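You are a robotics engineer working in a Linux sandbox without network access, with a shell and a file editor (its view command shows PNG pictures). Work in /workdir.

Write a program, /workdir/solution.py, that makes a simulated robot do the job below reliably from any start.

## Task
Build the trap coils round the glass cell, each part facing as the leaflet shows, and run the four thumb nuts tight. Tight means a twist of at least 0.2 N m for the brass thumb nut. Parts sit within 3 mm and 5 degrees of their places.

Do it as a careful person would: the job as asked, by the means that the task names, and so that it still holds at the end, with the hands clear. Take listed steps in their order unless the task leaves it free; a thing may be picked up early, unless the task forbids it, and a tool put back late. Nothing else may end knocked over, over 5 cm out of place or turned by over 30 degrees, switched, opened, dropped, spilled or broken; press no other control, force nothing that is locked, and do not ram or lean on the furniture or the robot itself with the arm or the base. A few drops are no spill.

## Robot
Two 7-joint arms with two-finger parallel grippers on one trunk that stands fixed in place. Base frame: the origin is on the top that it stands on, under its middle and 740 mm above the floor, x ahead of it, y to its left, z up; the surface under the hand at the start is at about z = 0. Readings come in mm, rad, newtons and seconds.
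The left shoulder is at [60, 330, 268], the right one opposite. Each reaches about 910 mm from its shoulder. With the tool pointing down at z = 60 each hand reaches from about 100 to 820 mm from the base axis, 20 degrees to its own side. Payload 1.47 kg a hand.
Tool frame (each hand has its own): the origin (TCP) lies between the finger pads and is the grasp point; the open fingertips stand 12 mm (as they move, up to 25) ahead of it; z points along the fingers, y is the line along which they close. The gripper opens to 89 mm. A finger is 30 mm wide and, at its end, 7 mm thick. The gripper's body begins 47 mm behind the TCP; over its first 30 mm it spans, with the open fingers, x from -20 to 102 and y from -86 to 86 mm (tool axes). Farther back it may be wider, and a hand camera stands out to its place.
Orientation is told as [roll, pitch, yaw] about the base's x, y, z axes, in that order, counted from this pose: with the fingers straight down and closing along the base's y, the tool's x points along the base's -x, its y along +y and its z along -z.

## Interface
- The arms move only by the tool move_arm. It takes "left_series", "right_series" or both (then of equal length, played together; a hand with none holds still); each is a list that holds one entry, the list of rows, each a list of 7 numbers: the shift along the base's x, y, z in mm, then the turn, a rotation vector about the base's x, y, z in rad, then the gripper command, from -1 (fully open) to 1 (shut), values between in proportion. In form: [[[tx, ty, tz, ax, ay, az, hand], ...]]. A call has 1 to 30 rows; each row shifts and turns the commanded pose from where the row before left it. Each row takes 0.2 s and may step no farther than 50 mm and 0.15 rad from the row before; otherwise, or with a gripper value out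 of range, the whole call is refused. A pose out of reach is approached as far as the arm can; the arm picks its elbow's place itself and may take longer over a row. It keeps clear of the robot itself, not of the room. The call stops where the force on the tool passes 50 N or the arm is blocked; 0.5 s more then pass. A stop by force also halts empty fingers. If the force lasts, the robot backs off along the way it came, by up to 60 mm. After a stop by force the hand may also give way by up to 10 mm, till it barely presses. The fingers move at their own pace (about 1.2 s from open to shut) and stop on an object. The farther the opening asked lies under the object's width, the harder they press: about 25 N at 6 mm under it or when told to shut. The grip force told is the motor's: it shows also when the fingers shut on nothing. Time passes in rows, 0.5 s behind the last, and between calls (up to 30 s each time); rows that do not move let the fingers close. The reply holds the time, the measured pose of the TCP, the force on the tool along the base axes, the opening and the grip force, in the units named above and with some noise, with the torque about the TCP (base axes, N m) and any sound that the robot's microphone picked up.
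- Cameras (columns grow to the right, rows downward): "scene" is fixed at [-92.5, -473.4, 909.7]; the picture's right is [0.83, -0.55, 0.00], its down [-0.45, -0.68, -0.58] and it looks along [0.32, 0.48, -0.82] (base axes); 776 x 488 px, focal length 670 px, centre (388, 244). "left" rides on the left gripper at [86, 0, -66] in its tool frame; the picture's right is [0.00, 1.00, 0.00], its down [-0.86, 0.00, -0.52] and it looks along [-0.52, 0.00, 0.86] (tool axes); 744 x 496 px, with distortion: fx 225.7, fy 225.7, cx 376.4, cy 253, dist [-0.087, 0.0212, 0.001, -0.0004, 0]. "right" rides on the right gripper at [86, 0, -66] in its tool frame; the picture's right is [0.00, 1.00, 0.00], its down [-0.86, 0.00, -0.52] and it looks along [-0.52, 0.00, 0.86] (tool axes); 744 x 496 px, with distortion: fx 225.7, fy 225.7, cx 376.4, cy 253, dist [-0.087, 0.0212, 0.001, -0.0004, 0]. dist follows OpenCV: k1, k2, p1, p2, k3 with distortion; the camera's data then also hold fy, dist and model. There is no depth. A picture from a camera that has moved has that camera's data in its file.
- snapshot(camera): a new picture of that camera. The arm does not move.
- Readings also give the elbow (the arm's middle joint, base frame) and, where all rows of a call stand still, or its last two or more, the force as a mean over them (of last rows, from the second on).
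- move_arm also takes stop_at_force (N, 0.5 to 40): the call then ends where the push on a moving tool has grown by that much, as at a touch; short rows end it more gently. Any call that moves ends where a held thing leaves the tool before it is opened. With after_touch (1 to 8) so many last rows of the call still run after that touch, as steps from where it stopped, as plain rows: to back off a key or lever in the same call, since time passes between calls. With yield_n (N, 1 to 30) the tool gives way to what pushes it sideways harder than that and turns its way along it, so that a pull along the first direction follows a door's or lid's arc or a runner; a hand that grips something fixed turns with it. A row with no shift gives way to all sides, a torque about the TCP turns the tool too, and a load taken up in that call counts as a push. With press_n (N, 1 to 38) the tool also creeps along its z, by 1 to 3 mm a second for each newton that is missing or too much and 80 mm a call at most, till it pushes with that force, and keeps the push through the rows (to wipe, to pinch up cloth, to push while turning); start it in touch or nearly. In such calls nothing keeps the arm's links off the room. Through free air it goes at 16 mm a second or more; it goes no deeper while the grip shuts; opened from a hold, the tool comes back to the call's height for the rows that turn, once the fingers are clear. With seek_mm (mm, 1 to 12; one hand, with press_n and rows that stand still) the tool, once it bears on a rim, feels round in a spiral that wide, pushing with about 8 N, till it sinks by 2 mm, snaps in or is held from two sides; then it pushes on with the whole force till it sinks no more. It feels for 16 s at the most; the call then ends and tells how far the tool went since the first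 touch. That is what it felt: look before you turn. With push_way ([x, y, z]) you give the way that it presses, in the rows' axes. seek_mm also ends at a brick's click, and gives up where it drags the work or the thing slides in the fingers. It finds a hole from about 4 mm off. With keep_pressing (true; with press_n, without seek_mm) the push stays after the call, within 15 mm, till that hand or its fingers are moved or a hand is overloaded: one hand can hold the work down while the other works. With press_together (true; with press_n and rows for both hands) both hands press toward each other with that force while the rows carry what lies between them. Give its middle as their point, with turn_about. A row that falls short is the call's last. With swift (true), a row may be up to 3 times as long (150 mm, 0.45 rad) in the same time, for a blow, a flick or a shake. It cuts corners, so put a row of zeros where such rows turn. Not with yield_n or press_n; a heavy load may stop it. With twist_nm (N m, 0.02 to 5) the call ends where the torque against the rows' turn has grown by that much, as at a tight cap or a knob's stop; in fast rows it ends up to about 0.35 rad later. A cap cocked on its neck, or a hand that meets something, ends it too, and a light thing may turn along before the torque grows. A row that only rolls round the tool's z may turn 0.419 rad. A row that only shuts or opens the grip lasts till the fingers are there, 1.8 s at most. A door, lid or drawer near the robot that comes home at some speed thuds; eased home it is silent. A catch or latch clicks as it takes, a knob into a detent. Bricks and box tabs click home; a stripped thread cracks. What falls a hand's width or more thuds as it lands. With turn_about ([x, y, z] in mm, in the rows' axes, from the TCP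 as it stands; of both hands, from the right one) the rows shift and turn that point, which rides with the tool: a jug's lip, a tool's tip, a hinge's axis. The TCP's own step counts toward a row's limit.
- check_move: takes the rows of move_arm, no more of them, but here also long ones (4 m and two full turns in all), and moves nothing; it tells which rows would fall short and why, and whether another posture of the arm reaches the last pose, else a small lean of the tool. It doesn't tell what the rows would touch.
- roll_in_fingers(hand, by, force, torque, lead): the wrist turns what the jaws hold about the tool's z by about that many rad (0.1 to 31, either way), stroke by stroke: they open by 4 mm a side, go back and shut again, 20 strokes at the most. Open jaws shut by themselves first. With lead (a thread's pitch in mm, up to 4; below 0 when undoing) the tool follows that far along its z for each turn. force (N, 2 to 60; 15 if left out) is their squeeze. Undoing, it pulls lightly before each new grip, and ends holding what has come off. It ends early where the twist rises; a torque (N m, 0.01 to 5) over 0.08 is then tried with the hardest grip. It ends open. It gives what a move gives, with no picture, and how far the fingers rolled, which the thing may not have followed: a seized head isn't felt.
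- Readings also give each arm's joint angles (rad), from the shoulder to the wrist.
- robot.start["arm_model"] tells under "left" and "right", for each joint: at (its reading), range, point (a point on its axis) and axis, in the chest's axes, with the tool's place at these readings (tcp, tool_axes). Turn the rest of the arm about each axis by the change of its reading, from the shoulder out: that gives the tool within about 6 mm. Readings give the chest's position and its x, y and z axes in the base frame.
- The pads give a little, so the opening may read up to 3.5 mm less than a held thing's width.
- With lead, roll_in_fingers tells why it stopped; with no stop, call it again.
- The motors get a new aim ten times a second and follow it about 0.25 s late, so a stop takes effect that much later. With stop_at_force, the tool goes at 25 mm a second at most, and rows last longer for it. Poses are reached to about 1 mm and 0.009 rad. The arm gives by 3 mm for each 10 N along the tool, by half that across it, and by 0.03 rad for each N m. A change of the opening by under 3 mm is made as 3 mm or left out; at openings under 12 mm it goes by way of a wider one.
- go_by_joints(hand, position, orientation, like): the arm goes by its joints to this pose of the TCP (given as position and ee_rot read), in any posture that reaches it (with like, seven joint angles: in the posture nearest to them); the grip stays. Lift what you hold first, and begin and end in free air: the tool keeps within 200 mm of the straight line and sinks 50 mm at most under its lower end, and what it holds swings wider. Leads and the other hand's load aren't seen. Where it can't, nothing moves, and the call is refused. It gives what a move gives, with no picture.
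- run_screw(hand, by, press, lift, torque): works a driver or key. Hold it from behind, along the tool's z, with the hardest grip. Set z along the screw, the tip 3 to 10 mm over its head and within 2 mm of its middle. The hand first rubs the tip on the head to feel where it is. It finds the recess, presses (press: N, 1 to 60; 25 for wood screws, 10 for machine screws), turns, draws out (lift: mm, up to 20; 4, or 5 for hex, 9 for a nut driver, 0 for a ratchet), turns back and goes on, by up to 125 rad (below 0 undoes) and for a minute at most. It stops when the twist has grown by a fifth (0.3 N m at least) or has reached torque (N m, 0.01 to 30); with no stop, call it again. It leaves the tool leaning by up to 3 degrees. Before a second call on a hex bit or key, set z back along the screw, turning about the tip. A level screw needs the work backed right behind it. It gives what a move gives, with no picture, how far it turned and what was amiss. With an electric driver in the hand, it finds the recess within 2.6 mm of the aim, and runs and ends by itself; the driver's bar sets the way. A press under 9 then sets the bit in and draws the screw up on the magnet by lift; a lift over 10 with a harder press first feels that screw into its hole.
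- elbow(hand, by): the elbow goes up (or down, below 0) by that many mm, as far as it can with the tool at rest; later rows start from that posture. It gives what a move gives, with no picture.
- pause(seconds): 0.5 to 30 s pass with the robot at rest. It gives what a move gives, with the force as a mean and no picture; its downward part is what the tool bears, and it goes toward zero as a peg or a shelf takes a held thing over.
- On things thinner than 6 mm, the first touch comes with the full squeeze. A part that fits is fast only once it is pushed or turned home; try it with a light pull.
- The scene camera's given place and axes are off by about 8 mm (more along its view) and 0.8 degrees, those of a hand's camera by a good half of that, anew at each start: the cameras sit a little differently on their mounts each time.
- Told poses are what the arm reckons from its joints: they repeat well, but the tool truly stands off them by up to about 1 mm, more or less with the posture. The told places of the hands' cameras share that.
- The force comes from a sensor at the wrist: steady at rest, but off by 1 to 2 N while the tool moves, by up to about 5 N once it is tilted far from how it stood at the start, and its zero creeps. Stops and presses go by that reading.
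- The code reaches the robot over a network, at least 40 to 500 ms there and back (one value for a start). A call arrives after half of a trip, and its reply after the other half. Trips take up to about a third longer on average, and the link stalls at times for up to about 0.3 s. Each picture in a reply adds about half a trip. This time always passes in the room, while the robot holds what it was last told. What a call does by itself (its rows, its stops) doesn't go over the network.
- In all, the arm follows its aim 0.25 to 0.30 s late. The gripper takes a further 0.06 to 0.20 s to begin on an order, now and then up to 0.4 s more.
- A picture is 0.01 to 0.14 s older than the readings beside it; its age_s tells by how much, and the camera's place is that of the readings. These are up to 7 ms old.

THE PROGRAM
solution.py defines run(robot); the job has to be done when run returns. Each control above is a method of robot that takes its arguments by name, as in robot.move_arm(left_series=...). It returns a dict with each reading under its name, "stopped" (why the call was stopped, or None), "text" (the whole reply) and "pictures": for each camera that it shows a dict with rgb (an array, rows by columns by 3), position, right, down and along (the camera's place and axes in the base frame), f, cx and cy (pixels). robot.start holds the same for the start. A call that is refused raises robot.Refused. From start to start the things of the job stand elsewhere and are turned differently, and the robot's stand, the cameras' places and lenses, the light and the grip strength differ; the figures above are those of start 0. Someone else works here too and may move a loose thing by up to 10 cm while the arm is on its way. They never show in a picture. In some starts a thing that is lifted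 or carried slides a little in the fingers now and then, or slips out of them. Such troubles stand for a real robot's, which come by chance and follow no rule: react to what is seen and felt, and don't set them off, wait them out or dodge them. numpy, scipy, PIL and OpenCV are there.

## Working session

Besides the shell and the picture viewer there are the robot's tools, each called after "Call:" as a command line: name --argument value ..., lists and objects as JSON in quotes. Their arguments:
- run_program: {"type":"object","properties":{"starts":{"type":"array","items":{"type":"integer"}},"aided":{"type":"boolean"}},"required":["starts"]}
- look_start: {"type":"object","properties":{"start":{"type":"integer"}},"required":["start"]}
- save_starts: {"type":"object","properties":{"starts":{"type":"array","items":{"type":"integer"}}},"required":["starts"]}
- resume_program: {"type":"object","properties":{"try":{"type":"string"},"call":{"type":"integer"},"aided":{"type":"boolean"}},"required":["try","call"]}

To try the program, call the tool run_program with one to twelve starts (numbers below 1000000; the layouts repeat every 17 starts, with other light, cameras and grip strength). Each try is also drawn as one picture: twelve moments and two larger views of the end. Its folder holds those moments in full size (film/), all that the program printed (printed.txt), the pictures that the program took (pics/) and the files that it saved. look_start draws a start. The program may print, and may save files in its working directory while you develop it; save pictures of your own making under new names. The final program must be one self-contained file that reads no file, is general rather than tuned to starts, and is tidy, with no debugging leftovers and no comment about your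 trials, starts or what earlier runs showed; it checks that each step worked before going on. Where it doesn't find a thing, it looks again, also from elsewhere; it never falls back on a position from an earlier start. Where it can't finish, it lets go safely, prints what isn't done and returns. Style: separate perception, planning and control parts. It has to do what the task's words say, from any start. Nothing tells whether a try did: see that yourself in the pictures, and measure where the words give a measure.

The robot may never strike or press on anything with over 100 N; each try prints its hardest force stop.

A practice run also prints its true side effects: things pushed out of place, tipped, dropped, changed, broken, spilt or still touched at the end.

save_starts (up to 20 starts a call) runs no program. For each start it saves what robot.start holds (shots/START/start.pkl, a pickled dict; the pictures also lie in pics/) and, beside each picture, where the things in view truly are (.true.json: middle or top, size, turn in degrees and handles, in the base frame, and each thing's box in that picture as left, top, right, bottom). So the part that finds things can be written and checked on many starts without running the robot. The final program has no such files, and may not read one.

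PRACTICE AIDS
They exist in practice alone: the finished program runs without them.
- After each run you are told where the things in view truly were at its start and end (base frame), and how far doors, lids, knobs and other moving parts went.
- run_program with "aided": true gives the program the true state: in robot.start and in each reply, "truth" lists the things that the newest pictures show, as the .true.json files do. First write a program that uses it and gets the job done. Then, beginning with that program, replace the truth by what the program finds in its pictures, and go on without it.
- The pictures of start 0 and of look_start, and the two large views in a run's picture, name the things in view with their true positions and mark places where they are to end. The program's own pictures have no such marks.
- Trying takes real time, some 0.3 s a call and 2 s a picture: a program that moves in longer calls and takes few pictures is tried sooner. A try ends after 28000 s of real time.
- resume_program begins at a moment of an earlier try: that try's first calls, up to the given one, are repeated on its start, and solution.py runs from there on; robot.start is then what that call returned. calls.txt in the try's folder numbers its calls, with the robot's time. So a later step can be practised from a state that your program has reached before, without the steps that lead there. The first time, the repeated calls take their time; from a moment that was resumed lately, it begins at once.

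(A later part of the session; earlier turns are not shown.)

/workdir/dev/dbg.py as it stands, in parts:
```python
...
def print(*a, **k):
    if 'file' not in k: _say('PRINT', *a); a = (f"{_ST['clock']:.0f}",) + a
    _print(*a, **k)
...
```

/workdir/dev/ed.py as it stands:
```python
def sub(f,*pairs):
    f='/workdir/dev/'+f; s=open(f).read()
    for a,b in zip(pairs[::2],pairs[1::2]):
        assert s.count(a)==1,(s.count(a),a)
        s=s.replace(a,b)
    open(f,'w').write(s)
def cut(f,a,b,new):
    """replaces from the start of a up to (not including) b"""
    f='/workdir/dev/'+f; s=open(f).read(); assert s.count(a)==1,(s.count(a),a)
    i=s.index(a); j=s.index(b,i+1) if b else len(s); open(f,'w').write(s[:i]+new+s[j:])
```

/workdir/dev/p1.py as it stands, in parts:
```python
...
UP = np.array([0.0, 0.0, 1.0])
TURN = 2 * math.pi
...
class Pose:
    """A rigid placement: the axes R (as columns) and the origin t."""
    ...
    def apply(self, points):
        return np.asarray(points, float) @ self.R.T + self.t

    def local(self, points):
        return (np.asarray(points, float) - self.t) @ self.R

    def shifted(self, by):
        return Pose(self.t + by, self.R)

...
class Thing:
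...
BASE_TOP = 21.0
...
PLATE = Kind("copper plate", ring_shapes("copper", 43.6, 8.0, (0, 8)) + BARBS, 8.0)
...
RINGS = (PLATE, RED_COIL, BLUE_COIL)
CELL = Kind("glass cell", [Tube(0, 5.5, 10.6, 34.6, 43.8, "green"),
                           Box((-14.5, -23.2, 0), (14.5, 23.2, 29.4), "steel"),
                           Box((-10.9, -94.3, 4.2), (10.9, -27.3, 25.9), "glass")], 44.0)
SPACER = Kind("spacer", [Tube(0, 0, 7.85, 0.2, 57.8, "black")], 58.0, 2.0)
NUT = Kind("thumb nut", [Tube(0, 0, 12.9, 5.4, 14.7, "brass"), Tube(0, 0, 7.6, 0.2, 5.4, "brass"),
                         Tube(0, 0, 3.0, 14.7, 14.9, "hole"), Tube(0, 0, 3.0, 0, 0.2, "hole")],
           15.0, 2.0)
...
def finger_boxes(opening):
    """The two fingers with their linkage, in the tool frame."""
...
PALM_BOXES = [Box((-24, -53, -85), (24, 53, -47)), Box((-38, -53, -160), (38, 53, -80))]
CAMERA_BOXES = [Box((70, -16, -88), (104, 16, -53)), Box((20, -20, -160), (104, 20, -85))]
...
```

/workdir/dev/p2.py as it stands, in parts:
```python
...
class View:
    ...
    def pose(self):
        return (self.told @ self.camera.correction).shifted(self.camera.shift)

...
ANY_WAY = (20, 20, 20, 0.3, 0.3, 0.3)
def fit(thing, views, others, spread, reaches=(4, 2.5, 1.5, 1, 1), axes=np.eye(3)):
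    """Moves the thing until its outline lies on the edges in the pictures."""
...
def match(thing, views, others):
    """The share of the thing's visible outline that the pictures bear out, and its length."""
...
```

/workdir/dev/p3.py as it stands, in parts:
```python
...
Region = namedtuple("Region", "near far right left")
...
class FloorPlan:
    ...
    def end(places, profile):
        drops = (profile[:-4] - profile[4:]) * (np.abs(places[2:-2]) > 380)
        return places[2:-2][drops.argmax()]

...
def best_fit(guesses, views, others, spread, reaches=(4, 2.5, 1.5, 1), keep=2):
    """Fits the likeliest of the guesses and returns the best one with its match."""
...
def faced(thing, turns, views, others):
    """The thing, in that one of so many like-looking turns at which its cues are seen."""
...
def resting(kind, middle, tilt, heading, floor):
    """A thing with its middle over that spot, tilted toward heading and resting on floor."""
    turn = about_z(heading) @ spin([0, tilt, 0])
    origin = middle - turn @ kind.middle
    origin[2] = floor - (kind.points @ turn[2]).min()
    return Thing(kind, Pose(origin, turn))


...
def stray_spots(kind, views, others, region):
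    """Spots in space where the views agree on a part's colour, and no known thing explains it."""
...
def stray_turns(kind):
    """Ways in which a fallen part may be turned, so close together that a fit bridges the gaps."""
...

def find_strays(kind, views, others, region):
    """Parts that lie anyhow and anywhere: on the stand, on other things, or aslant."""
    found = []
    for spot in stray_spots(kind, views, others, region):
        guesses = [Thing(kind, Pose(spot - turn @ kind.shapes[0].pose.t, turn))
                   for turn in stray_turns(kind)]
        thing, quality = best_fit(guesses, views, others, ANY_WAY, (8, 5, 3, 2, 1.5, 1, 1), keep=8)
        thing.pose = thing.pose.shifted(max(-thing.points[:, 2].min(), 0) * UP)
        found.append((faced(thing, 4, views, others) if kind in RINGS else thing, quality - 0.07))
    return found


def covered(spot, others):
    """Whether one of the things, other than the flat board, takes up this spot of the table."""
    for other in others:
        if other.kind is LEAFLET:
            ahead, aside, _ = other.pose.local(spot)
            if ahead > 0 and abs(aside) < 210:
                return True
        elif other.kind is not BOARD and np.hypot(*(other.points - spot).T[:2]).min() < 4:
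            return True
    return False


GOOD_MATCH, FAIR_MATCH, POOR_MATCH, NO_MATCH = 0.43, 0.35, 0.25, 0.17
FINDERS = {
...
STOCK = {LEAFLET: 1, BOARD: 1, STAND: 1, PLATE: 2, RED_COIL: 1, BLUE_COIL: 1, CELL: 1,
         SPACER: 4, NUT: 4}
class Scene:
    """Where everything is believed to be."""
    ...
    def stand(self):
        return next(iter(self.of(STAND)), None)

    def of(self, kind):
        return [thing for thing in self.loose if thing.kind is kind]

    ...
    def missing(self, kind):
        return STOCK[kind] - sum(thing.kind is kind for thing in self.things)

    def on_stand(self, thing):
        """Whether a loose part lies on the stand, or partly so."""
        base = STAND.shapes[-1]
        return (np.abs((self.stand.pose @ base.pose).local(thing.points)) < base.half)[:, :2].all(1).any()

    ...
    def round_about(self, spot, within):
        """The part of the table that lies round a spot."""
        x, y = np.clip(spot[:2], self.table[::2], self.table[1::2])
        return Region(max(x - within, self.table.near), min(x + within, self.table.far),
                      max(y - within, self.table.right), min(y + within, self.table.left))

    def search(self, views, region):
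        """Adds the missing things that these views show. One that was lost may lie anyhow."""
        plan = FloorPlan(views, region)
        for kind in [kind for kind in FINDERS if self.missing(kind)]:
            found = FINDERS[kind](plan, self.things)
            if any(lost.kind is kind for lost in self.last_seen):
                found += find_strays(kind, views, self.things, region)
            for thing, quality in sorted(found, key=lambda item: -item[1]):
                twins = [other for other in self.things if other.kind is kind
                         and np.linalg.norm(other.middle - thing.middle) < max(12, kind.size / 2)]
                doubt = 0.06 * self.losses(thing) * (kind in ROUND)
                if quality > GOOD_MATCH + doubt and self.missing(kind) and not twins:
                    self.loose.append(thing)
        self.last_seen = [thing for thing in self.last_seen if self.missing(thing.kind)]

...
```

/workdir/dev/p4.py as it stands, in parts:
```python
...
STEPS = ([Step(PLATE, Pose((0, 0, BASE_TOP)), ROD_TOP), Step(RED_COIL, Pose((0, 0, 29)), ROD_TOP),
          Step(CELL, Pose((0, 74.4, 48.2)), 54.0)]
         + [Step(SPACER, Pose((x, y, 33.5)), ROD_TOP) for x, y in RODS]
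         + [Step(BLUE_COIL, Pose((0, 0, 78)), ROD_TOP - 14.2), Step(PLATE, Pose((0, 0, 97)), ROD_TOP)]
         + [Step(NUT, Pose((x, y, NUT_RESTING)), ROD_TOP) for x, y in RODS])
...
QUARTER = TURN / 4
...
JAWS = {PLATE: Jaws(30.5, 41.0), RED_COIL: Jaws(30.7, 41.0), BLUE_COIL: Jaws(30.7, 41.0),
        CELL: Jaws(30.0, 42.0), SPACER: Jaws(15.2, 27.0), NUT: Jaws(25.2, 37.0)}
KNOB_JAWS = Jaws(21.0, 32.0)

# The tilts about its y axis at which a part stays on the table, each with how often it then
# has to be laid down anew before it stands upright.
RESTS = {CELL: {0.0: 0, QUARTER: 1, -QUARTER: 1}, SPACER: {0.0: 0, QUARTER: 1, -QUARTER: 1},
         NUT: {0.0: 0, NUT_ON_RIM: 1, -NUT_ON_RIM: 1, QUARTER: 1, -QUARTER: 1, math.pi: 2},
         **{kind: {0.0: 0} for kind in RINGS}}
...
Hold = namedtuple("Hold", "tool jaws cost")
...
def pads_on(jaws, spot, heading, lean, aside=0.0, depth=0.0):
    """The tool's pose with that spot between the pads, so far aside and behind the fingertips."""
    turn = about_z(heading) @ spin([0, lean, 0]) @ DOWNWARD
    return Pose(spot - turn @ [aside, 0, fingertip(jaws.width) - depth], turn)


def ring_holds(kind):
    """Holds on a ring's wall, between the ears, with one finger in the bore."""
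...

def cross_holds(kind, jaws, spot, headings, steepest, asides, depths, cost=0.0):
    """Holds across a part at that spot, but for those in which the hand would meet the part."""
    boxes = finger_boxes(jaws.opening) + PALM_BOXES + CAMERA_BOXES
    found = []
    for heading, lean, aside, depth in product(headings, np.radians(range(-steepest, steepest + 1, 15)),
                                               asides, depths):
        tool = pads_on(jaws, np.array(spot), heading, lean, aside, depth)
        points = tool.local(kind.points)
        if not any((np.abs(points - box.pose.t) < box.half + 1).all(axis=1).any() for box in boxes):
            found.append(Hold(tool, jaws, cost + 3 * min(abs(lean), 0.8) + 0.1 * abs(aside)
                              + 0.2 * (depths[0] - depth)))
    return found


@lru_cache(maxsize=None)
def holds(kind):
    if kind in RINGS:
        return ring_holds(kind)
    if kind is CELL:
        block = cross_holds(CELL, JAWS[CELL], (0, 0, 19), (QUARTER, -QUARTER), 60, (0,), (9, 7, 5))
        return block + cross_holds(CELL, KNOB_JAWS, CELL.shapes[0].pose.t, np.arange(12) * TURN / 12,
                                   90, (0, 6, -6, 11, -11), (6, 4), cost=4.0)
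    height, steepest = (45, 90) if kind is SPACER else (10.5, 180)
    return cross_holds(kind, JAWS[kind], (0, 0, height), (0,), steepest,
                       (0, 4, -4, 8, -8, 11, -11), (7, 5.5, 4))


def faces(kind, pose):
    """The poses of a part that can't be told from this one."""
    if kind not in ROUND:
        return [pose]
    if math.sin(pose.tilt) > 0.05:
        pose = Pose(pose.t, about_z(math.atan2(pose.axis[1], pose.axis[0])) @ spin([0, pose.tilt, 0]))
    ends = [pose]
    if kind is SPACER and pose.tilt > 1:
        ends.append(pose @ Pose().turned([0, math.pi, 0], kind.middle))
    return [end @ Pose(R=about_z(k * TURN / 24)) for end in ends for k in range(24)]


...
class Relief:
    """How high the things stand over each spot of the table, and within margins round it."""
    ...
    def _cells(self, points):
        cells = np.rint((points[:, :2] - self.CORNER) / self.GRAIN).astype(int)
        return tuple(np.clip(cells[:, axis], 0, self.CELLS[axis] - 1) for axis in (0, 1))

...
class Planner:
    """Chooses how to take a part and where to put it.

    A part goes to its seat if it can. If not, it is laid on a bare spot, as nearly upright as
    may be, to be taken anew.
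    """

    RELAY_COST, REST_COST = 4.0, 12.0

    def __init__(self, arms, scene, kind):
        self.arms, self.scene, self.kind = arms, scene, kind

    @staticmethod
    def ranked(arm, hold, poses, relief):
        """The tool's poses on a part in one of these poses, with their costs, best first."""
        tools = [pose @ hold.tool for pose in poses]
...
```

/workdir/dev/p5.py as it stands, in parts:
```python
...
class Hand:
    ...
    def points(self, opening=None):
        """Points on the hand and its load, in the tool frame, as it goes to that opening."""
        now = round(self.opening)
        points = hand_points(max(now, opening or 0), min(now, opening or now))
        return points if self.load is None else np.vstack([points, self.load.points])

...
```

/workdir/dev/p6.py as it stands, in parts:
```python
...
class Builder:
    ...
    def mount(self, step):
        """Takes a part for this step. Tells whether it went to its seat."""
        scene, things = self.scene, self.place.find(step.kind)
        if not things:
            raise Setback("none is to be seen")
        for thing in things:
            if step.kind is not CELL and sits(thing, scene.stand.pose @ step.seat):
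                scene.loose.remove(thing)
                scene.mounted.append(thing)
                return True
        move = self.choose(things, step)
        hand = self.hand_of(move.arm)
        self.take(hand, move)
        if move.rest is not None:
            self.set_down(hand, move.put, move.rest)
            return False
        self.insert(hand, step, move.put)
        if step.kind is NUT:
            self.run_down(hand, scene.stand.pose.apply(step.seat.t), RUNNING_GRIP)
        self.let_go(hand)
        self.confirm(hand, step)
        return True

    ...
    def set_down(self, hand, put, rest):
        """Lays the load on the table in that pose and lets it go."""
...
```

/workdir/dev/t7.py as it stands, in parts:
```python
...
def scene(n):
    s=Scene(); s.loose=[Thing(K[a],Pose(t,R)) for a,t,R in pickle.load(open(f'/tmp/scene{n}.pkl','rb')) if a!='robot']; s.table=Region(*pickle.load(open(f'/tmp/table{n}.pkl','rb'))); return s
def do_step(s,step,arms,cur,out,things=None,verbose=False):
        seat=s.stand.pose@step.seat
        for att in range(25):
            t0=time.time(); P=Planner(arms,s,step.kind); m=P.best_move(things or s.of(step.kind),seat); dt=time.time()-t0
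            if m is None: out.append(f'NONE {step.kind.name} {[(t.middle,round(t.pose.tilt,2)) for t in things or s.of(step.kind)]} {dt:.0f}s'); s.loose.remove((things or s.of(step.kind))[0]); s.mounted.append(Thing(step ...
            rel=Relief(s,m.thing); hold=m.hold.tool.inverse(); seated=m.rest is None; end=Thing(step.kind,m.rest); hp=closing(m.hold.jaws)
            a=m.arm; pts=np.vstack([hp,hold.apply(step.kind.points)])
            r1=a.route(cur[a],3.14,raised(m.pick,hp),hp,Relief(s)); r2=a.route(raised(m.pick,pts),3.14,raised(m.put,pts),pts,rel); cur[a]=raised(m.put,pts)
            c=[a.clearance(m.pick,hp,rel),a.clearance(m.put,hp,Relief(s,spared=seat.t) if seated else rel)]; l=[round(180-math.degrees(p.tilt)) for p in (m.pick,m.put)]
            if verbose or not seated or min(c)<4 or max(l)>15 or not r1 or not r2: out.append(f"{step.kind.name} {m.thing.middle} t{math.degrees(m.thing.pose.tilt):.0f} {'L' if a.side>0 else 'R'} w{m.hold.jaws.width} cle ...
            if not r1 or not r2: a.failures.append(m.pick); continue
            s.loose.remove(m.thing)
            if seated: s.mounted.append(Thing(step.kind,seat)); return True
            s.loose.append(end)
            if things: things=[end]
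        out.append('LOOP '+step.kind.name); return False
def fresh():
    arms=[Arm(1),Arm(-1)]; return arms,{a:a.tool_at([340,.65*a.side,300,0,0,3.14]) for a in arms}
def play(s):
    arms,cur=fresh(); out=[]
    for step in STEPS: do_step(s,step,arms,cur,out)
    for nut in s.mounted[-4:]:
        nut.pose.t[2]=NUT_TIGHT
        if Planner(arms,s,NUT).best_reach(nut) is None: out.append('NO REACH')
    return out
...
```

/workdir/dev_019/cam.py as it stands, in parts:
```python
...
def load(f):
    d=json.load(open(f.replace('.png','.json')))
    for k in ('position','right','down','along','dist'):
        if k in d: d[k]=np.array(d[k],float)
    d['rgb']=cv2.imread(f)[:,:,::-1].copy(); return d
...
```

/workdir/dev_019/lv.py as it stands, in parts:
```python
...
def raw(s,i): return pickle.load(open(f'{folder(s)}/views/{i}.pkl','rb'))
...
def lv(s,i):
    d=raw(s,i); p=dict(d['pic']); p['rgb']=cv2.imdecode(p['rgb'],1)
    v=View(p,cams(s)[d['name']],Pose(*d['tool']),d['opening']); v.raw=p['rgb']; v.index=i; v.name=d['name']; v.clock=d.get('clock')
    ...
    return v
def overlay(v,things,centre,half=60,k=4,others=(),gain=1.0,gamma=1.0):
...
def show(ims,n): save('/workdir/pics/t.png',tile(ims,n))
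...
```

```bash
cd /workdir/dev; cat > t8.py <<'E'
import sys
exec(open('/workdir/dev/t7.py').read().split("if __name__")[0])
rng=np.random.default_rng(int(sys.argv[1])); N=int(sys.argv[2])
cases=[(NUT,math.pi),(NUT,QUARTER),(NUT,.75),(NUT,0),(SPACER,QUARTER),(CELL,QUARTER),(CELL,0),(PLATE,0)]
for it in range(N):
    n=int(rng.choice([0,1,2,3,4,5,6,7,8,9,10,11,12,13,14,16])); s=scene(n); kind,tilt=cases[it%len(cases)]
    k=max(i for i,st in enumerate(STEPS) if st.kind is kind)
    for st in STEPS[:k]:
        s.loose.remove(s.of(st.kind)[0]); s.mounted.append(Thing(st.kind,s.stand.pose@st.seat))
    old=s.of(kind)[0]; s.loose.remove(old); rel=Relief(s)
    for tries in range(1000):
        f=rng.random(); p=old.middle*f+(1-f)*s.stand.pose.t+np.append(rng.normal(0,60,2),0)
        floor=0; l=s.stand.pose.local(p)
        if abs(l[0])<70 and -64<l[1]<106: floor=BASE_TOP
        th=resting(kind,p,tilt,rng.random()*TURN,floor)
        if (th.points[:,2]>=rel.layers[0][rel._cells(th.points)]-0.6).all(): break
    s.loose.append(th); out=[]; arms,cur=fresh(); ok=do_step(s,STEPS[k],arms,cur,out,[th])
    print(n,kind.name,round(tilt,2),'floor',floor,'S',s.stand.pose.local(th.middle)[:2],'OK' if ok else 'FAIL',sum('RELAY' in o and 'NOROUTE' not in o for o in out),'relays',sum('NOROUTE' in o for o in out),'noroute',max([int(o.split()[-1][:-1]) for o in out if o[-1]=='s']+[0]),'s',flush=True)
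    if not ok or len(out)>3: [print('      ',o) for o in out[:3]+out[3:][-1:]]
E
(OMP_NUM_THREADS=1 timeout 560 python3 t8.py 1 48 > /tmp/a.txt 2>&1 & OMP_NUM_THREADS=1 timeout 560 python3 t8.py 2 48 > /tmp/b.txt 2>&1; wait); cat /tmp/a.txt /tmp/b.txt | grep -c OK;  cat /tmp/a.txt /tmp/b.txt | grep OK | awk '{print $2,$3,$4}' | sort | uniq -c | head -0; cat /tmp/a.txt /tmp/b.txt | grep -v "OK [012] relays 0 noroute [0-9] s"
```

```text
63
7 thumb nut 3.14 floor 0 S [156. -33.] FAIL 0 relays 0 noroute 5 s
       NONE thumb nut [(array([222., -15.,   7.]), 3.14)] 5s
8 glass cell 1.57 floor 0 S [-376.  -52.] FAIL 25 relays 0 noroute 1 s
       glass cell [255. 265.  15.] t90 L w21.0 clear[16, 16] lean[0, 0] roll0.00 D128 RELAY [315. 240.  15.] t89  1s
       glass cell [315. 240.  15.] t90 L w21.0 clear[16, 16] lean[0, 0] roll0.00 D223 RELAY [315. 240.  15.] t89  0s
       glass cell [315. 240.  15.] t90 L w21.0 clear[16, 16] lean[0, 0] roll0.00 D223 RELAY [315. 240.  15.] t89  0s
       LOOP glass cell
5 thumb nut 3.14 floor 0 S [-128.  155.] FAIL 0 relays 0 noroute 3 s
       NONE thumb nut [(array([ 460., -191.,    7.]), 3.14)] 3s
14 thumb nut 1.57 floor 0 S [197. -24.] FAIL 25 relays 0 noroute 2 s
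       thumb nut [148. -52.  13.] t90 R w25.2 clear[16, 16] lean[0, 0] roll0.00 D213 RELAY [150. -45.  13.] t89  2s
       thumb nut [150. -45.  13.] t90 R w25.2 clear[16, 16] lean[0, 0] roll0.00 D220 RELAY [150. -45.  13.] t89  2s
       thumb nut [150. -45.  13.] t90 R w25.2 clear[16, 16] lean[0, 0] roll0.00 D220 RELAY [150. -45.  13.] t89  1s
       LOOP thumb nut
11 glass cell 1.57 floor 0 S [-140.  -34.] FAIL 25 relays 0 noroute 0 s
       glass cell [271. 213.  15.] t90 R w21.0 clear[16, 16] lean[0, 0] roll0.00 D500 RELAY [330. 330.  15.] t89  0s
       glass cell [330. 330.  15.] t90 L w21.0 clear[16, 16] lean[0, 0] roll0.00 D186 RELAY [330. 330.  15.] t89  0s
       glass cell [330. 330.  15.] t90 L w21.0 clear[16, 16] lean[0, 0] roll0.00 D166 RELAY [330. 330.  15.] t89  0s
       LOOP glass cell
14 thumb nut 3.14 floor 0 S [194. 120.] FAIL 0 relays 0 noroute 2 s
       NONE thumb nut [(array([ 155., -195.,    7.]), 3.14)] 2s
11 glass cell 1.57 floor 0 S [-204.  -18.] FAIL 25 relays 0 noroute 0 s
       glass cell [272. 279.  15.] t90 L w21.0 clear[16, 16] lean[0, 0] roll0.00 D170 RELAY [330. 330.  15.] t89  0s
       glass cell [330. 330.  15.] t90 L w21.0 clear[16, 16] lean[0, 0] roll0.00 D223 RELAY [330. 330.  15.] t89  0s
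       glass cell [330. 330.  15.] t90 L w21.0 clear[16, 16] lean[0, 0] roll0.00 D223 RELAY [330. 330.  15.] t89  0s
       LOOP glass cell
3 thumb nut 3.14 floor 0 S [146.  76.] FAIL 0 relays 0 noroute 2 s
       NONE thumb nut [(array([ 391., -380.,    7.]), 3.14)] 2s
12 thumb nut 1.57 floor 21.0 S [64. 82.] FAIL 25 relays 0 noroute 2 s
       thumb nut [302.  44.  34.] t90 R w25.2 clear[8, 16] lean[15, 15] roll0.00 D316 RELAY [210.  45.  13.] t89  2s
       thumb nut [210.  45.  13.] t90 R w25.2 clear[16, 16] lean[0, 0] roll0.00 D331 RELAY [210.  45.  13.] t89  1s
       thumb nut [210.  45.  13.] t90 R w25.2 clear[16, 16] lean[0, 0] roll0.00 D331 RELAY [210.  45.  13.] t89  1s
       LOOP thumb nut
14 thumb nut 0.75 floor 21.0 S [39. 74.] FAIL 0 relays 0 noroute 2 s
       NONE thumb nut [(array([ 309., -145.,   32.]), 0.75)] 2s
10 glass cell 1.57 floor 0 S [ -51. -248.] FAIL 25 relays 0 noroute 0 s
       glass cell [101. 103.  15.] t90 L w21.0 clear[16, 16] lean[0, 0] roll0.00 D145 RELAY [465. 360.  15.] t89  0s
       glass cell [465. 360.  15.] t90 L w21.0 clear[16, 16] lean[0, 0] roll0.00 D302 RELAY [465. 360.  15.] t89  0s
       glass cell [465. 360.  15.] t90 L w21.0 clear[16, 16] lean[0, 0] roll0.00 D302 RELAY [465. 360.  15.] t89  0s
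       LOOP glass cell
14 thumb nut 3.14 floor 21.0 S [45. 82.] FAIL 0 relays 0 noroute 3 s
       NONE thumb nut [(array([ 303., -153.,   28.]), 3.14)] 3s
12 thumb nut 1.57 floor 0 S [ 17. 264.] FAIL 25 relays 0 noroute 2 s
       thumb nut [ 357. -136.   13.] t90 R w25.2 clear[4, 16] lean[0, 0] roll0.00 D282 RELAY [360. -75.  13.] t89  1s
       thumb nut [360. -75.  13.] t90 R w25.2 clear[16, 16] lean[0, 0] roll0.00 D321 RELAY [360. -75.  13.] t89  1s
       thumb nut [360. -75.  13.] t90 R w25.2 clear[16, 16] lean[0, 0] roll0.00 D321 RELAY [360. -75.  13.] t89  1s
       LOOP thumb nut
9 glass cell 1.57 floor 0 S [-399.    0.] FAIL 0 relays 0 noroute 0 s
       NONE glass cell [(array([157., 414.,  15.]), 1.57)] 0s
16 thumb nut 3.14 floor 0 S [ 161. -153.] FAIL 0 relays 0 noroute 3 s
       NONE thumb nut [(array([  67., -112.,    7.]), 3.14)] 3s
5 glass cell 1.57 floor 0 S [ -14. -167.] FAIL 25 relays 0 noroute 0 s
       glass cell [312. 116.  15.] t90 L w21.0 clear[16, 16] lean[0, 0] roll0.00 D240 RELAY [300. 180.  15.] t89  0s
       glass cell [300. 180.  15.] t90 L w21.0 clear[16, 16] lean[0, 0] roll0.00 D180 RELAY [300. 180.  15.] t89  0s
       glass cell [300. 180.  15.] t90 L w21.0 clear[16, 16] lean[0, 0] roll0.00 D180 RELAY [300. 180.  15.] t89  0s
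       LOOP glass cell
13 thumb nut 3.14 floor 0 S [ 52. 182.] FAIL 0 relays 0 noroute 4 s
       NONE thumb nut [(array([324., -54.,   7.]), 3.14)] 4s
4 thumb nut 1.57 floor 0 S [ -32. -149.] FAIL 25 relays 0 noroute 2 s
       thumb nut [214. 128.  13.] t90 L w25.2 clear[16, 16] lean[0, 0] roll0.00 D176 RELAY [210. 105.  13.] t89  2s
       thumb nut [210. 105.  13.] t90 L w25.2 clear[16, 16] lean[0, 0] roll0.00 D192 RELAY [210. 105.  13.] t89  2s
       thumb nut [210. 105.  13.] t90 L w25.2 clear[16, 16] lean[0, 0] roll0.00 D192 RELAY [210. 105.  13.] t89  1s
       LOOP thumb nut
6 glass cell 1.57 floor 0 S [-136.  -55.] FAIL 25 relays 0 noroute 1 s
       glass cell [248. 243.  15.] t90 L w21.0 clear[8, 16] lean[0, 0] roll0.00 D140 RELAY [255. 450.  15.] t89  1s
       glass cell [255. 450.  15.] t90 L w21.0 clear[16, 16] lean[0, 0] roll0.00 D182 RELAY [255. 450.  15.] t89  0s
       glass cell [255. 450.  15.] t90 L w21.0 clear[16, 16] lean[0, 0] roll0.00 D182 RELAY [255. 450.  15.] t89  0s
       LOOP glass cell
3 thumb nut 3.14 floor 0 S [137. 144.] FAIL 0 relays 0 noroute 2 s
       NONE thumb nut [(array([ 459., -391.,    7.]), 3.14)] 2s
2 glass cell 1.57 floor 0 S [-238.  207.] FAIL 25 relays 0 noroute 0 s
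       glass cell [461. 272.  15.] t90 L w21.0 clear[2, 16] lean[15, 15] roll0.00 D305 RELAY [330. 375.  15.] t89  0s
       glass cell [330. 375.  15.] t90 L w21.0 clear[16, 16] lean[0, 0] roll0.00 D227 RELAY [330. 375.  15.] t89  0s
       glass cell [330. 375.  15.] t90 L w21.0 clear[16, 16] lean[0, 0] roll0.00 D227 RELAY [330. 375.  15.] t89  0s
       LOOP glass cell
5 thumb nut 3.14 floor 0 S [-25. 203.] FAIL 0 relays 0 noroute 3 s
       NONE thumb nut [(array([ 363., -249.,    7.]), 3.14)] 3s
11 glass cell 1.57 floor 0 S [-244.   45.] FAIL 25 relays 0 noroute 0 s
       glass cell [323. 333.  15.] t90 L w21.0 clear[16, 16] lean[0, 0] roll0.00 D162 RELAY [330. 330.  15.] t89  0s
       glass cell [330. 330.  15.] t90 L w21.0 clear[16, 16] lean[0, 0] roll0.00 D166 RELAY [330. 330.  15.] t89  0s
       glass cell [330. 330.  15.] t90 L w21.0 clear[16, 16] lean[0, 0] roll0.00 D166 RELAY [330. 330.  15.] t89  0s
       LOOP glass cell
0 thumb nut 3.14 floor 0 S [  60. -116.] FAIL 0 relays 0 noroute 3 s
       NONE thumb nut [(array([417., -36.,   7.]), 3.14)] 3s
10 thumb nut 1.57 floor 0 S [169. 113.] FAIL 25 relays 0 noroute 2 s
       thumb nut [ 389. -207.   13.] t90 R w25.2 clear[16, 16] lean[0, 0] roll0.00 D278 RELAY [ 390. -210.   13.] t89  1s
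       thumb nut [ 390. -210.   13.] t90 R w25.2 clear[16, 16] lean[0, 0] roll0.00 D278 RELAY [ 390. -210.   13.] t89  1s
       thumb nut [ 390. -210.   13.] t90 R w25.2 clear[16, 16] lean[0, 0] roll0.00 D278 RELAY [ 390. -210.   13.] t89  1s
       LOOP thumb nut
4 glass cell 1.57 floor 0 S [-132.   43.] FAIL 25 relays 0 noroute 0 s
       glass cell [406. 230.  15.] t90 L w21.0 clear[4, 16] lean[0, 0] roll0.00 D280 RELAY [405. 435.  15.] t89  0s
       glass cell [405. 435.  15.] t90 L w21.0 clear[16, 16] lean[0, 0] roll0.00 D259 RELAY [405. 435.  15.] t89  0s
       glass cell [405. 435.  15.] t90 L w21.0 clear[16, 16] lean[0, 0] roll0.00 D259 RELAY [405. 435.  15.] t89  0s
       LOOP glass cell
9 thumb nut 3.14 floor 0 S [ -45. -128.] FAIL 0 relays 0 noroute 3 s
       NONE thumb nut [(array([239.,  46.,   7.]), 3.14)] 3s
14 thumb nut 1.57 floor 0 S [   1. -113.] FAIL 25 relays 0 noroute 1 s
       thumb nut [342.  42.  13.] t90 R w25.2 clear[16, 16] lean[15, 15] roll0.00 D457 RELAY [330.  75.  13.] t89  1s
       thumb nut [330.  75.  13.] t90 R w25.2 clear[16, 16] lean[0, 0] roll0.00 D408 RELAY [330.  75.  13.] t89  1s
       thumb nut [330.  75.  13.] t90 R w25.2 clear[16, 16] lean[0, 0] roll0.00 D408 RELAY [330.  75.  13.] t89  1s
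       LOOP thumb nut
6 spacer 1.57 floor 21.0 S [60. 49.] FAIL 0 relays 0 noroute 1 s
       NONE spacer [(array([367.,  56.,  29.]), 1.57)] 1s
0 glass cell 1.57 floor 0 S [-199.    4.] FAIL 25 relays 0 noroute 0 s
       glass cell [180. 125.  15.] t90 L w21.0 clear[16, 16] lean[0, 0] roll0.00 D191 RELAY [330. 375.  15.] t89  0s
       glass cell [330. 375.  15.] t90 L w21.0 clear[16, 16] lean[0, 0] roll0.00 D227 RELAY [330. 375.  15.] t89  0s
       glass cell [330. 375.  15.] t90 L w21.0 clear[16, 16] lean[0, 0] roll0.00 D227 RELAY [330. 375.  15.] t89  0s
       LOOP glass cell
11 thumb nut 3.14 floor 0 S [109. -87.] FAIL 0 relays 0 noroute 3 s
       NONE thumb nut [(array([280., -42.,   7.]), 3.14)] 3s
16 thumb nut 1.57 floor 0 S [ 145. -113.] FAIL 25 relays 0 noroute 2 s
       thumb nut [ 108. -100.   13.] t90 R w25.2 clear[8, 16] lean[0, 0] roll0.00 D163 RELAY [ 240. -120.   13.] t89  1s
       thumb nut [ 240. -120.   13.] t90 R w25.2 clear[16, 16] lean[0, 0] roll0.00 D204 RELAY [ 240. -120.   13.] t89  1s
       thumb nut [ 240. -120.   13.] t90 R w25.2 clear[16, 16] lean[0, 0] roll0.00 D204 RELAY [ 240. -120.   13.] t89  2s
       LOOP thumb nut
10 glass cell 1.57 floor 0 S [ -78. -264.] FAIL 25 relays 0 noroute 0 s
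       glass cell [ 93. 134.  15.] t90 L w21.0 clear[8, 16] lean[0, 0] roll0.00 D110 RELAY [465. 360.  15.] t89  0s
       glass cell [465. 360.  15.] t90 L w21.0 clear[16, 16] lean[0, 0] roll0.00 D302 RELAY [465. 360.  15.] t89  0s
       glass cell [465. 360.  15.] t90 L w21.0 clear[16, 16] lean[0, 0] roll0.00 D302 RELAY [465. 360.  15.] t89  0s
       LOOP glass cell
```

```bash
cd /workdir/dev; cat > /tmp/a.py <<'E'
exec(open('/workdir/dev/ed.py').read())
cut('p4.py','def cross_holds(','def faces(','''def cross_holds(kind, jaws, spot, headings, steepest, asides, depths, cost=0.0):
    """Holds across a part at that spot, but for those that bite too little or meet the part."""
    boxes = finger_boxes(jaws.opening) + PALM_BOXES + CAMERA_BOXES
    leans, found = np.radians(range(-steepest, steepest + 1, 15)), []
    for heading, lean, aside, depth in product(headings, leans, asides, depths):
        tool = pads_on(jaws, np.array(spot), heading, lean, aside, depth)
        points, bite = tool.local(kind.points), depth + 4.6 * abs(math.cos(lean))
        if bite > 3 and not any((np.abs(points - box.pose.t) < box.half + 1).all(axis=1).any()
                                for box in boxes):
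            found.append(Hold(tool, jaws, cost + 3 * min(abs(lean), 0.8) + 0.1 * abs(aside)
                              + 0.2 * (depths[0] - depth) + 0.7 * max(4 - depth, 0)))
    return found


@lru_cache(maxsize=None)
def holds(kind):
    if kind in RINGS:
        return ring_holds(kind)
    asides = (0, 4, -4, 7.5, -7.5, 11.5, -11.5)
    if kind is CELL:
        block = cross_holds(CELL, JAWS[CELL], (0, 0, 19), (QUARTER, -QUARTER), 60, (0,), (9, 7, 5))
        return block + cross_holds(CELL, KNOB_JAWS, CELL.shapes[0].pose.t, np.arange(12) * TURN / 12,
                                   90, asides, (5, 2.3), cost=4.0)
    height, steepest = (45, 90) if kind is SPACER else (10.3, 180)
    return cross_holds(kind, JAWS[kind], (0, 0, height), (0,), steepest, asides, (7, 5.5, 4, 2.5, 0.8))


''')
sub('p4.py','QUARTER: 1, -QUARTER: 1, math.pi: 2}','QUARTER: 2, -QUARTER: 2, math.pi: 3}','RELAY_COST, REST_COST = 4.0, 12.0','RELAY_COST, REST_COST = 4.0, 16.0',
'''each with how often it then
# has to be laid down anew before it stands upright.''','''each with the most times
# that it then has to be laid down anew before it stands upright.''')
E
python3 /tmp/a.py; sed -i 's/if not ok or len(out)>3: .*/if not ok or len(out)>4: [print("      ",o) for o in out[:2]+out[2:][-1:]]/' t8.py; (OMP_NUM_THREADS=1 timeout 570 python3 t8.py 1 48 > /tmp/a.txt 2>&1 & OMP_NUM_THREADS=1 timeout 570 python3 t8.py 2 48 > /tmp/b.txt 2>&1; wait); cat /tmp/a.txt /tmp/b.txt | grep -c OK;  cat /tmp/a.txt /tmp/b.txt | grep OK | sed 's/^[0-9]* //; s/floor.*OK//; s/relays.*//' | sort | uniq -c; cat /tmp/a.txt /tmp/b.txt | grep -v "OK [0123] relays 0 noroute 1\?[0-9] s"
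```

```text
93
     12 copper plate 0  0 
      9 glass cell 0  0 
      3 glass cell 0  1 
      7 glass cell 1.57  1 
      3 glass cell 1.57  2 
     10 spacer 1.57  1 
      2 spacer 1.57  2 
      8 thumb nut 0  0 
      4 thumb nut 0  1 
     11 thumb nut 0.75  1 
      7 thumb nut 1.57  1 
      5 thumb nut 1.57  2 
      9 thumb nut 3.14  2 
      3 thumb nut 3.14  3 
14 thumb nut 0.75 floor 21.0 S [39. 74.] FAIL 0 relays 0 noroute 3 s
       NONE thumb nut [(array([ 309., -145.,   32.]), 0.75)] 3s
9 glass cell 1.57 floor 0 S [-399.    0.] FAIL 0 relays 0 noroute 0 s
       NONE glass cell [(array([157., 414.,  15.]), 1.57)] 0s
11 glass cell 1.57 floor 0 S [-244.   45.] FAIL 25 relays 0 noroute 0 s
       glass cell [323. 333.  15.] t90 L w21.0 clear[16, 16] lean[0, 0] roll0.00 D166 RELAY [330. 330.  15.] t89  0s
       glass cell [330. 330.  15.] t90 L w21.0 clear[16, 16] lean[0, 0] roll0.00 D170 RELAY [330. 330.  15.] t89  0s
       LOOP glass cell
```

```bash
cd /workdir/dev; cat > /tmp/a.py <<'E'
exec(open('/workdir/dev/ed.py').read())
sub('p6.py','''            self.set_down(hand, move.put, move.rest)
''','''            self.set_down(hand, move.put, move.rest)
            if move.rest.tilt > 0.1:
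                hand.arm.failures.append(move.put)
''')
sub('t7.py',"            s.loose.append(end)\n","            s.loose.append(end)\n            if end.pose.tilt>.1: a.failures.append(m.put)\n")
E
python3 /tmp/a.py; cat > t9.py <<'E'
exec(open('/workdir/dev/lv.py').read())
src=open('/workdir/dev/t7.py').read(); exec(src[src.index('def do_step'):src.index('def play')])
np.set_printoptions(precision=0)
for s,idx,kind in ((48,(57,58,59),PLATE),(50,(25,26,27),PLATE),(49,(74,75,76),NUT),(39,(72,73,74),NUT),(44,(55,56,57),NUT)):
    V=[lv(s,i) for i in idx]; v=V[0]; sc=Scene(); sc.loose=list(v.loose); sc.mounted=list(v.mounted); sc.table=Region(*pickle.load(open(f'/tmp/table{s%17 if s%17!=15 else 7}.pkl','rb')))
    t=[t for t in v.truth if t.kind is kind and t.tilt>5][0]; c=np.array(t.raw['centre'],float)
    sc.last_seen=[resting(kind,c,0,0,0)]; before=list(sc.loose); t0=time.time()
    sc.search(V,sc.round_about(c,220)); new=[x for x in sc.loose if x not in before]
    print(s,'truth',c,t.tilt,'found',[(x.middle,round(math.degrees(x.pose.tilt)),sc.on_stand(x)) for x in new],round(time.time()-t0),'s')
    out=[]; arms,cur=fresh(); do_step(sc,STEPS[len(sc.mounted)],arms,cur,out,new[:1],True); [print('    ',o) for o in out]
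E
python3 t9.py
```

```text
48 truth [339. -49. 111.] 12 found [] 23 sTraceback (most recent call last):
  File "/workdir/dev/t9.py", line 10, in <module>
    out=[]; arms,cur=fresh(); do_step(sc,STEPS[len(sc.mounted)],arms,cur,out,new[:1],True); [print('    ',o) for o in out]
                              ~~~~~~~^^^^^^^^^^^^^^^^^^^^^^^^^^^^^^^^^^^^^^^^^^^^^^^^^^^^^
  File "<string>", line 5, in do_step
IndexError: list index out of range
```

```bash
cd /workdir/dev; cat > /tmp/a.py <<'E'
exec(open('/workdir/dev/lv.py').read())
np.set_printoptions(precision=0)
s,idx,kind=48,(57,58,59),PLATE
V=[lv(s,i) for i in idx]; v=V[0]; sc=Scene(); sc.loose=list(v.loose); sc.mounted=list(v.mounted); sc.table=Region(*pickle.load(open(f'/tmp/table{s%17}.pkl','rb')))
print([(k.name,sc.missing(k)) for k in STOCK]); c=np.array([339,-49,111.])
print([(t.kind.name,t.middle) for t in sc.mounted])
for w in (220,120):
    t0=time.time(); print(stray_spots(kind,V,sc.things,sc.round_about(c,w)),time.time()-t0)
    print([(t.middle,round(t.pose.tilt,2),round(q,2)) for t,q in find_strays(kind,V,sc.things,sc.round_about(c,w))],time.time()-t0)
E
python3 /tmp/a.py
```

```text
[('leaflet', 0), ('peg board', 0), ('stand', 0), ('copper plate', 1), ('red coil', 0), ('blue coil', 0), ('glass cell', 0), ('spacer', 0), ('thumb nut', 0)]
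[('copper plate', array([345., -70.,  25.])), ('red coil', array([345., -70.,  38.])), ('glass cell', array([ 347., -144.,   71.])), ('spacer', array([305., -31.,  62.])), ('spacer', array([ 386., -109.,   62.])), ('spacer', array([385., -29.,  62.])), ('spacer', array([ 306., -111.,   62.])), ('blue coil', array([345., -70.,  87.]))]
[array([351., -33., 110.]), array([307., -77., 114.]), array([367., -93., 106.])] 0.37483787536621094
[(array([337., -48., 111.]), 0.21, 0.13), (array([308., -73.,  95.]), 1.31, 0.09), (array([371., -91.,  95.]), 1.32, 0.11)] 23.577975749969482
[array([351., -33., 110.]), array([307., -77., 114.]), array([367., -93., 106.])] 0.19456195831298828
[(array([337., -48., 111.]), 0.21, 0.13), (array([308., -73.,  95.]), 1.31, 0.09), (array([371., -91.,  95.]), 1.32, 0.11)] 23.479267120361328
```

```bash
cd /workdir/dev; cat > /tmp/a.py <<'E'
exec(open('/workdir/dev/lv.py').read())
s,idx,kind=48,(57,58,59),PLATE
V=[lv(s,i) for i in idx]; v=V[0]; sc=Scene(); sc.loose=list(v.loose); sc.mounted=list(v.mounted); sc.table=Region(*pickle.load(open(f'/tmp/table{s%17}.pkl','rb')))
c=np.array([339,-49,111.]); spot=np.array([351,-33,110.]); others=sc.things
guesses = [Thing(kind, Pose(spot - turn @ kind.shapes[0].pose.t, turn)) for turn in stray_turns(kind)]; print(len(guesses))
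t0=time.time(); thing, quality = best_fit(guesses, V, others, ANY_WAY, (8, 5, 3, 2, 1.5, 1, 1), keep=8); print(thing.middle,thing.pose.tilt,quality,time.time()-t0)
print(sorted([round(match(g,V,others)[0],2) for g in guesses])[::-1][:12])
show([overlay(v,[thing],c,130,2,others) for v in V],3)
print([t.raw for t in v.truth if t.kind is PLATE])
E
python3 /tmp/a.py
```

```text
132
[337.47 -48.38 110.54] 0.21402352490018944 0.19817753444657094 7.483329772949219
[0.2, 0.19, 0.18, 0.18, 0.17, 0.17, 0.15, 0.15, 0.13, 0.13, 0.13, 0.13]
[{'name': 'copper cooling plate', 'centre': [339.0, -49.0, 111.0], 'size': [112.0, 99.0, 8.0], 'yaw': 179.0, 'tilt': 12, 'foot_top_z': [94.0, 127.0]}, {'name': 'copper cooling plate', 'centre': [351.0, -70.0, 25.0], 'size': [112.0, 99.0, 8.0], 'yaw': -179.0, 'tilt': 0, 'foot_top_z': [21.0, 29.0]}]
```

View /workdir/pics/t.png

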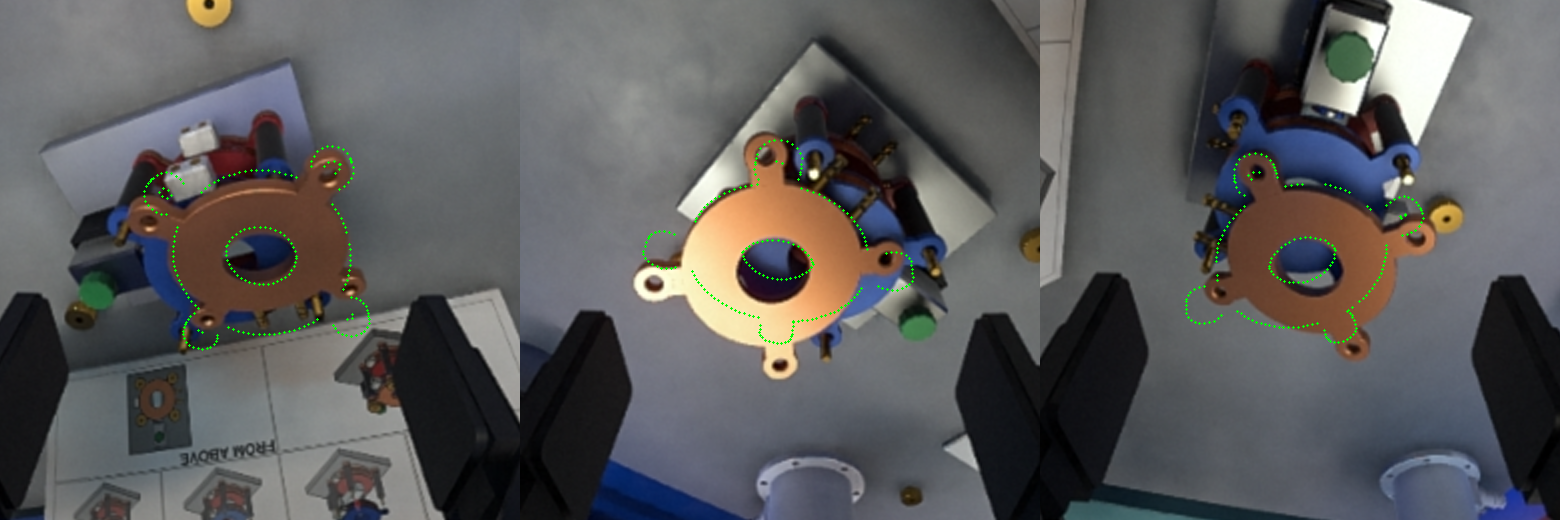

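```bash
cd /workdir/dev; cat > /tmp/a.py <<'E'
exec(open('/workdir/dev/lv.py').read())
s,kind=48,PLATE
for i in range(55,66):
    v=lv(s,i); print(i,v.name,round(v.clock),v.tool.t,[(t.raw['centre'],t.raw['yaw'],t.tilt) for t in v.truth if t.kind is PLATE and t.raw['centre'][2]>50])
V=[lv(s,i) for i in (57,58,59)]; v=V[0]; sc=Scene(); sc.loose=list(v.loose); sc.mounted=list(v.mounted);others=sc.things
for v in V:
    best=[]
    for turn in stray_turns(kind):
        g=Thing(kind,Pose(np.array([337,-48,111.])-turn@kind.middle,turn)); fit(g,[v],others,ANY_WAY,(8,5,3,2,1.5,1,1)); best.append((match(g,[v],others)[0],g))
    q,g=max(best,key=lambda b:b[0]); print(v.index,round(q,2),g.middle,g.pose.axis,math.degrees(g.pose.yaw)%90)
E
python3 /tmp/a.py
```

```text
55 right 981 [157.25 123.44 219.9 ] []
56 right 1000 [125.25  42.84  99.4 ] []
57 right 1020 [287.95 -46.76 220.  ] [([339.0, -49.0, 111.0], 179.0, 12)]
58 right 1025 [373.15 -28.46 219.9 ] [([339.0, -49.0, 111.0], 179.0, 12)]
59 right 1030 [ 350.95 -109.86  219.8 ] [([339.0, -49.0, 111.0], 179.0, 12)]
60 left 1044 [399.69 149.33 300.2 ] [([339.0, -49.0, 111.0], 179.0, 12)]
61 left 1049 [299.59 109.33 299.8 ] [([339.0, -49.0, 111.0], 179.0, 12)]
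62 left 1054 [279.99 148.93 300.1 ] [([339.0, -49.0, 111.0], 179.0, 12)]
63 left 1059 [329.69 479.43 299.3 ] [([339.0, -49.0, 111.0], 179.0, 12)]
64 left 1063 [329.59 479.33 300.  ] [([339.0, -49.0, 111.0], 179.0, 12)]
65 left 1067 [419.59 449.73 299.8 ] [([339.0, -49.0, 111.0], 179.0, 12)]
57 0.74 [333.66 -48.66 112.19] [ 0.22 -0.01  0.98] 88.61471314888556
58 0.69 [333.48 -48.86 111.83] [ 0.21 -0.01  0.98] 88.53748432286842
59 0.73 [333.69 -48.51 111.33] [ 0.22 -0.01  0.98] 88.66573058112006
```

```bash
cd /workdir/dev; cat > /tmp/a.py <<'E'
exec(open('/workdir/dev/ed.py').read())
cut('p3.py','def find_strays(','def covered(','''def stray_at(kind, spot, views, others):
    """Fits a part in every turn at a spot, and again from where the best fit ended if need be."""
    best, colour_at = (None, -1.0), kind.shapes[0].pose.t
    for _ in range(3):
        guesses = [Thing(kind, Pose(spot - turn @ colour_at, turn)) for turn in stray_turns(kind)]
        thing, quality = best_fit(guesses, views, others, ANY_WAY, (8, 5, 3, 2, 1.5, 1, 1), keep=8)
        best = max(best, (thing, quality), key=itemgetter(1))
        moved, spot = np.linalg.norm(thing.pose.apply(colour_at) - spot), thing.pose.apply(colour_at)
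        if quality > SURE_MATCH or moved < 4:
            break
    return best


def find_strays(kind, views, others, region, wanted):
    """Parts that lie anyhow and anywhere: on the stand, on other things, or aslant."""
    found = []
    for spot in stray_spots(kind, views, others, region):
        if sum(quality > SURE_MATCH for _, quality in found) < wanted:
            thing, quality = stray_at(kind, spot, views, others)
            thing.pose = thing.pose.shifted(max(-thing.points[:, 2].min(), 0) * UP)
            found.append((faced(thing, 4, views, others) if kind in RINGS else thing, quality))
    return [(thing, quality - 0.07) for thing, quality in found]


''')
sub('p3.py','GOOD_MATCH, FAIR_MATCH, POOR_MATCH, NO_MATCH = 0.43','SURE_MATCH, GOOD_MATCH, FAIR_MATCH, POOR_MATCH, NO_MATCH = 0.6, 0.43','find_strays(kind, views, self.things, region)','find_strays(kind, views, self.things, region, self.missing(kind))')
E
python3 /tmp/a.py; cat > /tmp/b.py <<'E'
exec(open('/workdir/dev/lv.py').read())
np.set_printoptions(precision=0); rng=np.random.default_rng(int(sys.argv[1]))
for s,idx,kind in ((48,(57,58,59),PLATE),(50,(25,26,27),PLATE),(49,(74,75,76),NUT),(39,(72,73,74),NUT),(44,(55,56,57),NUT)):
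    V=[lv(s,i) for i in idx]; v=V[0]; sc=Scene(); sc.loose=list(v.loose); sc.mounted=list(v.mounted)
    t=[t for t in v.truth if t.kind is kind and t.tilt>5][0]; c=np.array(t.raw['centre'],float); out=[]
    for k in range(3):
        t0=time.time(); f=find_strays(kind,V,sc.things,sc.round_about(c+rng.uniform(-9,9,3),220),1); out.append(f"{[(round(np.linalg.norm(t.middle-c)),round(math.degrees(t.pose.tilt)),round(q,2)) for t,q in f]} {time.time()-t0:.0f}s")
    print(s,t.tilt,*out,flush=True)
E
(OMP_NUM_THREADS=1 python3 /tmp/b.py 1 > /tmp/a.txt 2>&1 & OMP_NUM_THREADS=1 python3 t9.py > /tmp/b.txt 2>&1; wait); cat /tmp/a.txt /tmp/b.txt
```

```text
48 12 [(5, 12, 0.64)] 8s [(5, 12, 0.64)] 8s [(5, 12, 0.65)] 15s
50 18 [(9, 18, 0.67)] 5s [(9, 19, 0.67)] 5s [(9, 19, 0.67)] 5s
49 64 [(2, 67, 0.63)] 2s [(2, 67, 0.62)] 2s [(2, 67, 0.63)] 2s
39 180 [(1, 180, 0.76)] 1s [(1, 179, 0.76)] 1s [(1, 180, 0.76)] 1s
44 180 [(2, 178, 0.74)] 1s [(2, 178, 0.74)] 1s [(2, 178, 0.73)] 1s
48 truth [339. -49. 111.] 12 found [(array([334., -49., 112.]), 12, np.True_)] 16 s
     copper plate [334. -49. 112.] t12 R w30.5 clear[8, 16] lean[12, 0] roll-0.00 D361 RELAY [330. 135.   4.] t0  0s
     copper plate [330. 135.   4.] t0 L w30.5 clear[16, 16] lean[0, 0] roll0.00 D261   0s
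50 truth [233.  59.  40.] 18 found [(array([231.,  51.,  40.]), 18, np.True_)] 6 s
     copper plate [231.  51.  40.] t18 L w30.5 clear[2, 16] lean[9, 10] roll0.00 D257 RELAY [435. 390.   4.] t0  0s
     copper plate [435. 390.   4.] t0 L w30.5 clear[16, 8] lean[0, 0] roll0.00 D300   0s
49 truth [272. 152.  34.] 64 found [(array([273., 151.,  36.]), 67, np.True_)] 4 s
     NONE thumb nut [(array([273., 151.,  36.]), 1.17)] 2s
39 truth [ 190. -454.    8.] 180 found [(array([ 189., -454.,    7.]), 180, np.False_)] 2 s
     thumb nut [ 189. -454.    7.] t180 R w25.2 clear[16, 16] lean[60, 30] roll-0.00 D170 RELAY [ 330. -300.   13.] t89  2s
     thumb nut [ 330. -300.   13.] t90 R w25.2 clear[16, 16] lean[15, 32] roll0.00 D128 RELAY [ 390. -255.   11.] t42  2s
     thumb nut [ 390. -255.   11.] t43 R w25.2 clear[16, 16] lean[43, 0] roll0.00 D146 RELAY [ 390. -255.    8.] t0  1s
     thumb nut [ 390. -255.    8.] t0 R w25.2 clear[16, 16] lean[0, 0] roll0.00 D263   0s
44 truth [ 399. -123.    8.] 180 found [(array([ 399., -121.,    8.]), 178, np.False_)] 2 s
     thumb nut [ 399. -121.    8.] t178 R w25.2 clear[8, 16] lean[2, 0] roll-0.03 D309 RELAY [ 405. -195.    7.] t179  4s
     thumb nut [ 405. -195.    7.] t180 L w25.2 clear[8, 16] lean[60, 30] roll0.00 D434 RELAY [ 405. -195.   13.] t89  5s
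     thumb nut [ 405. -195.   13.] t90 R w25.2 clear[16, 16] lean[15, 32] roll0.00 D365 RELAY [ 405. -195.   11.] t42  3s
     thumb nut [ 405. -195.   11.] t43 L w25.2 clear[8, 16] lean[43, 0] roll0.00 D591 RELAY [ 330. -195.    8.] t0  3s
     thumb nut [ 330. -195.    8.] t0 R w25.2 clear[16, 16] lean[0, 0] roll0.00 D226   0s
```

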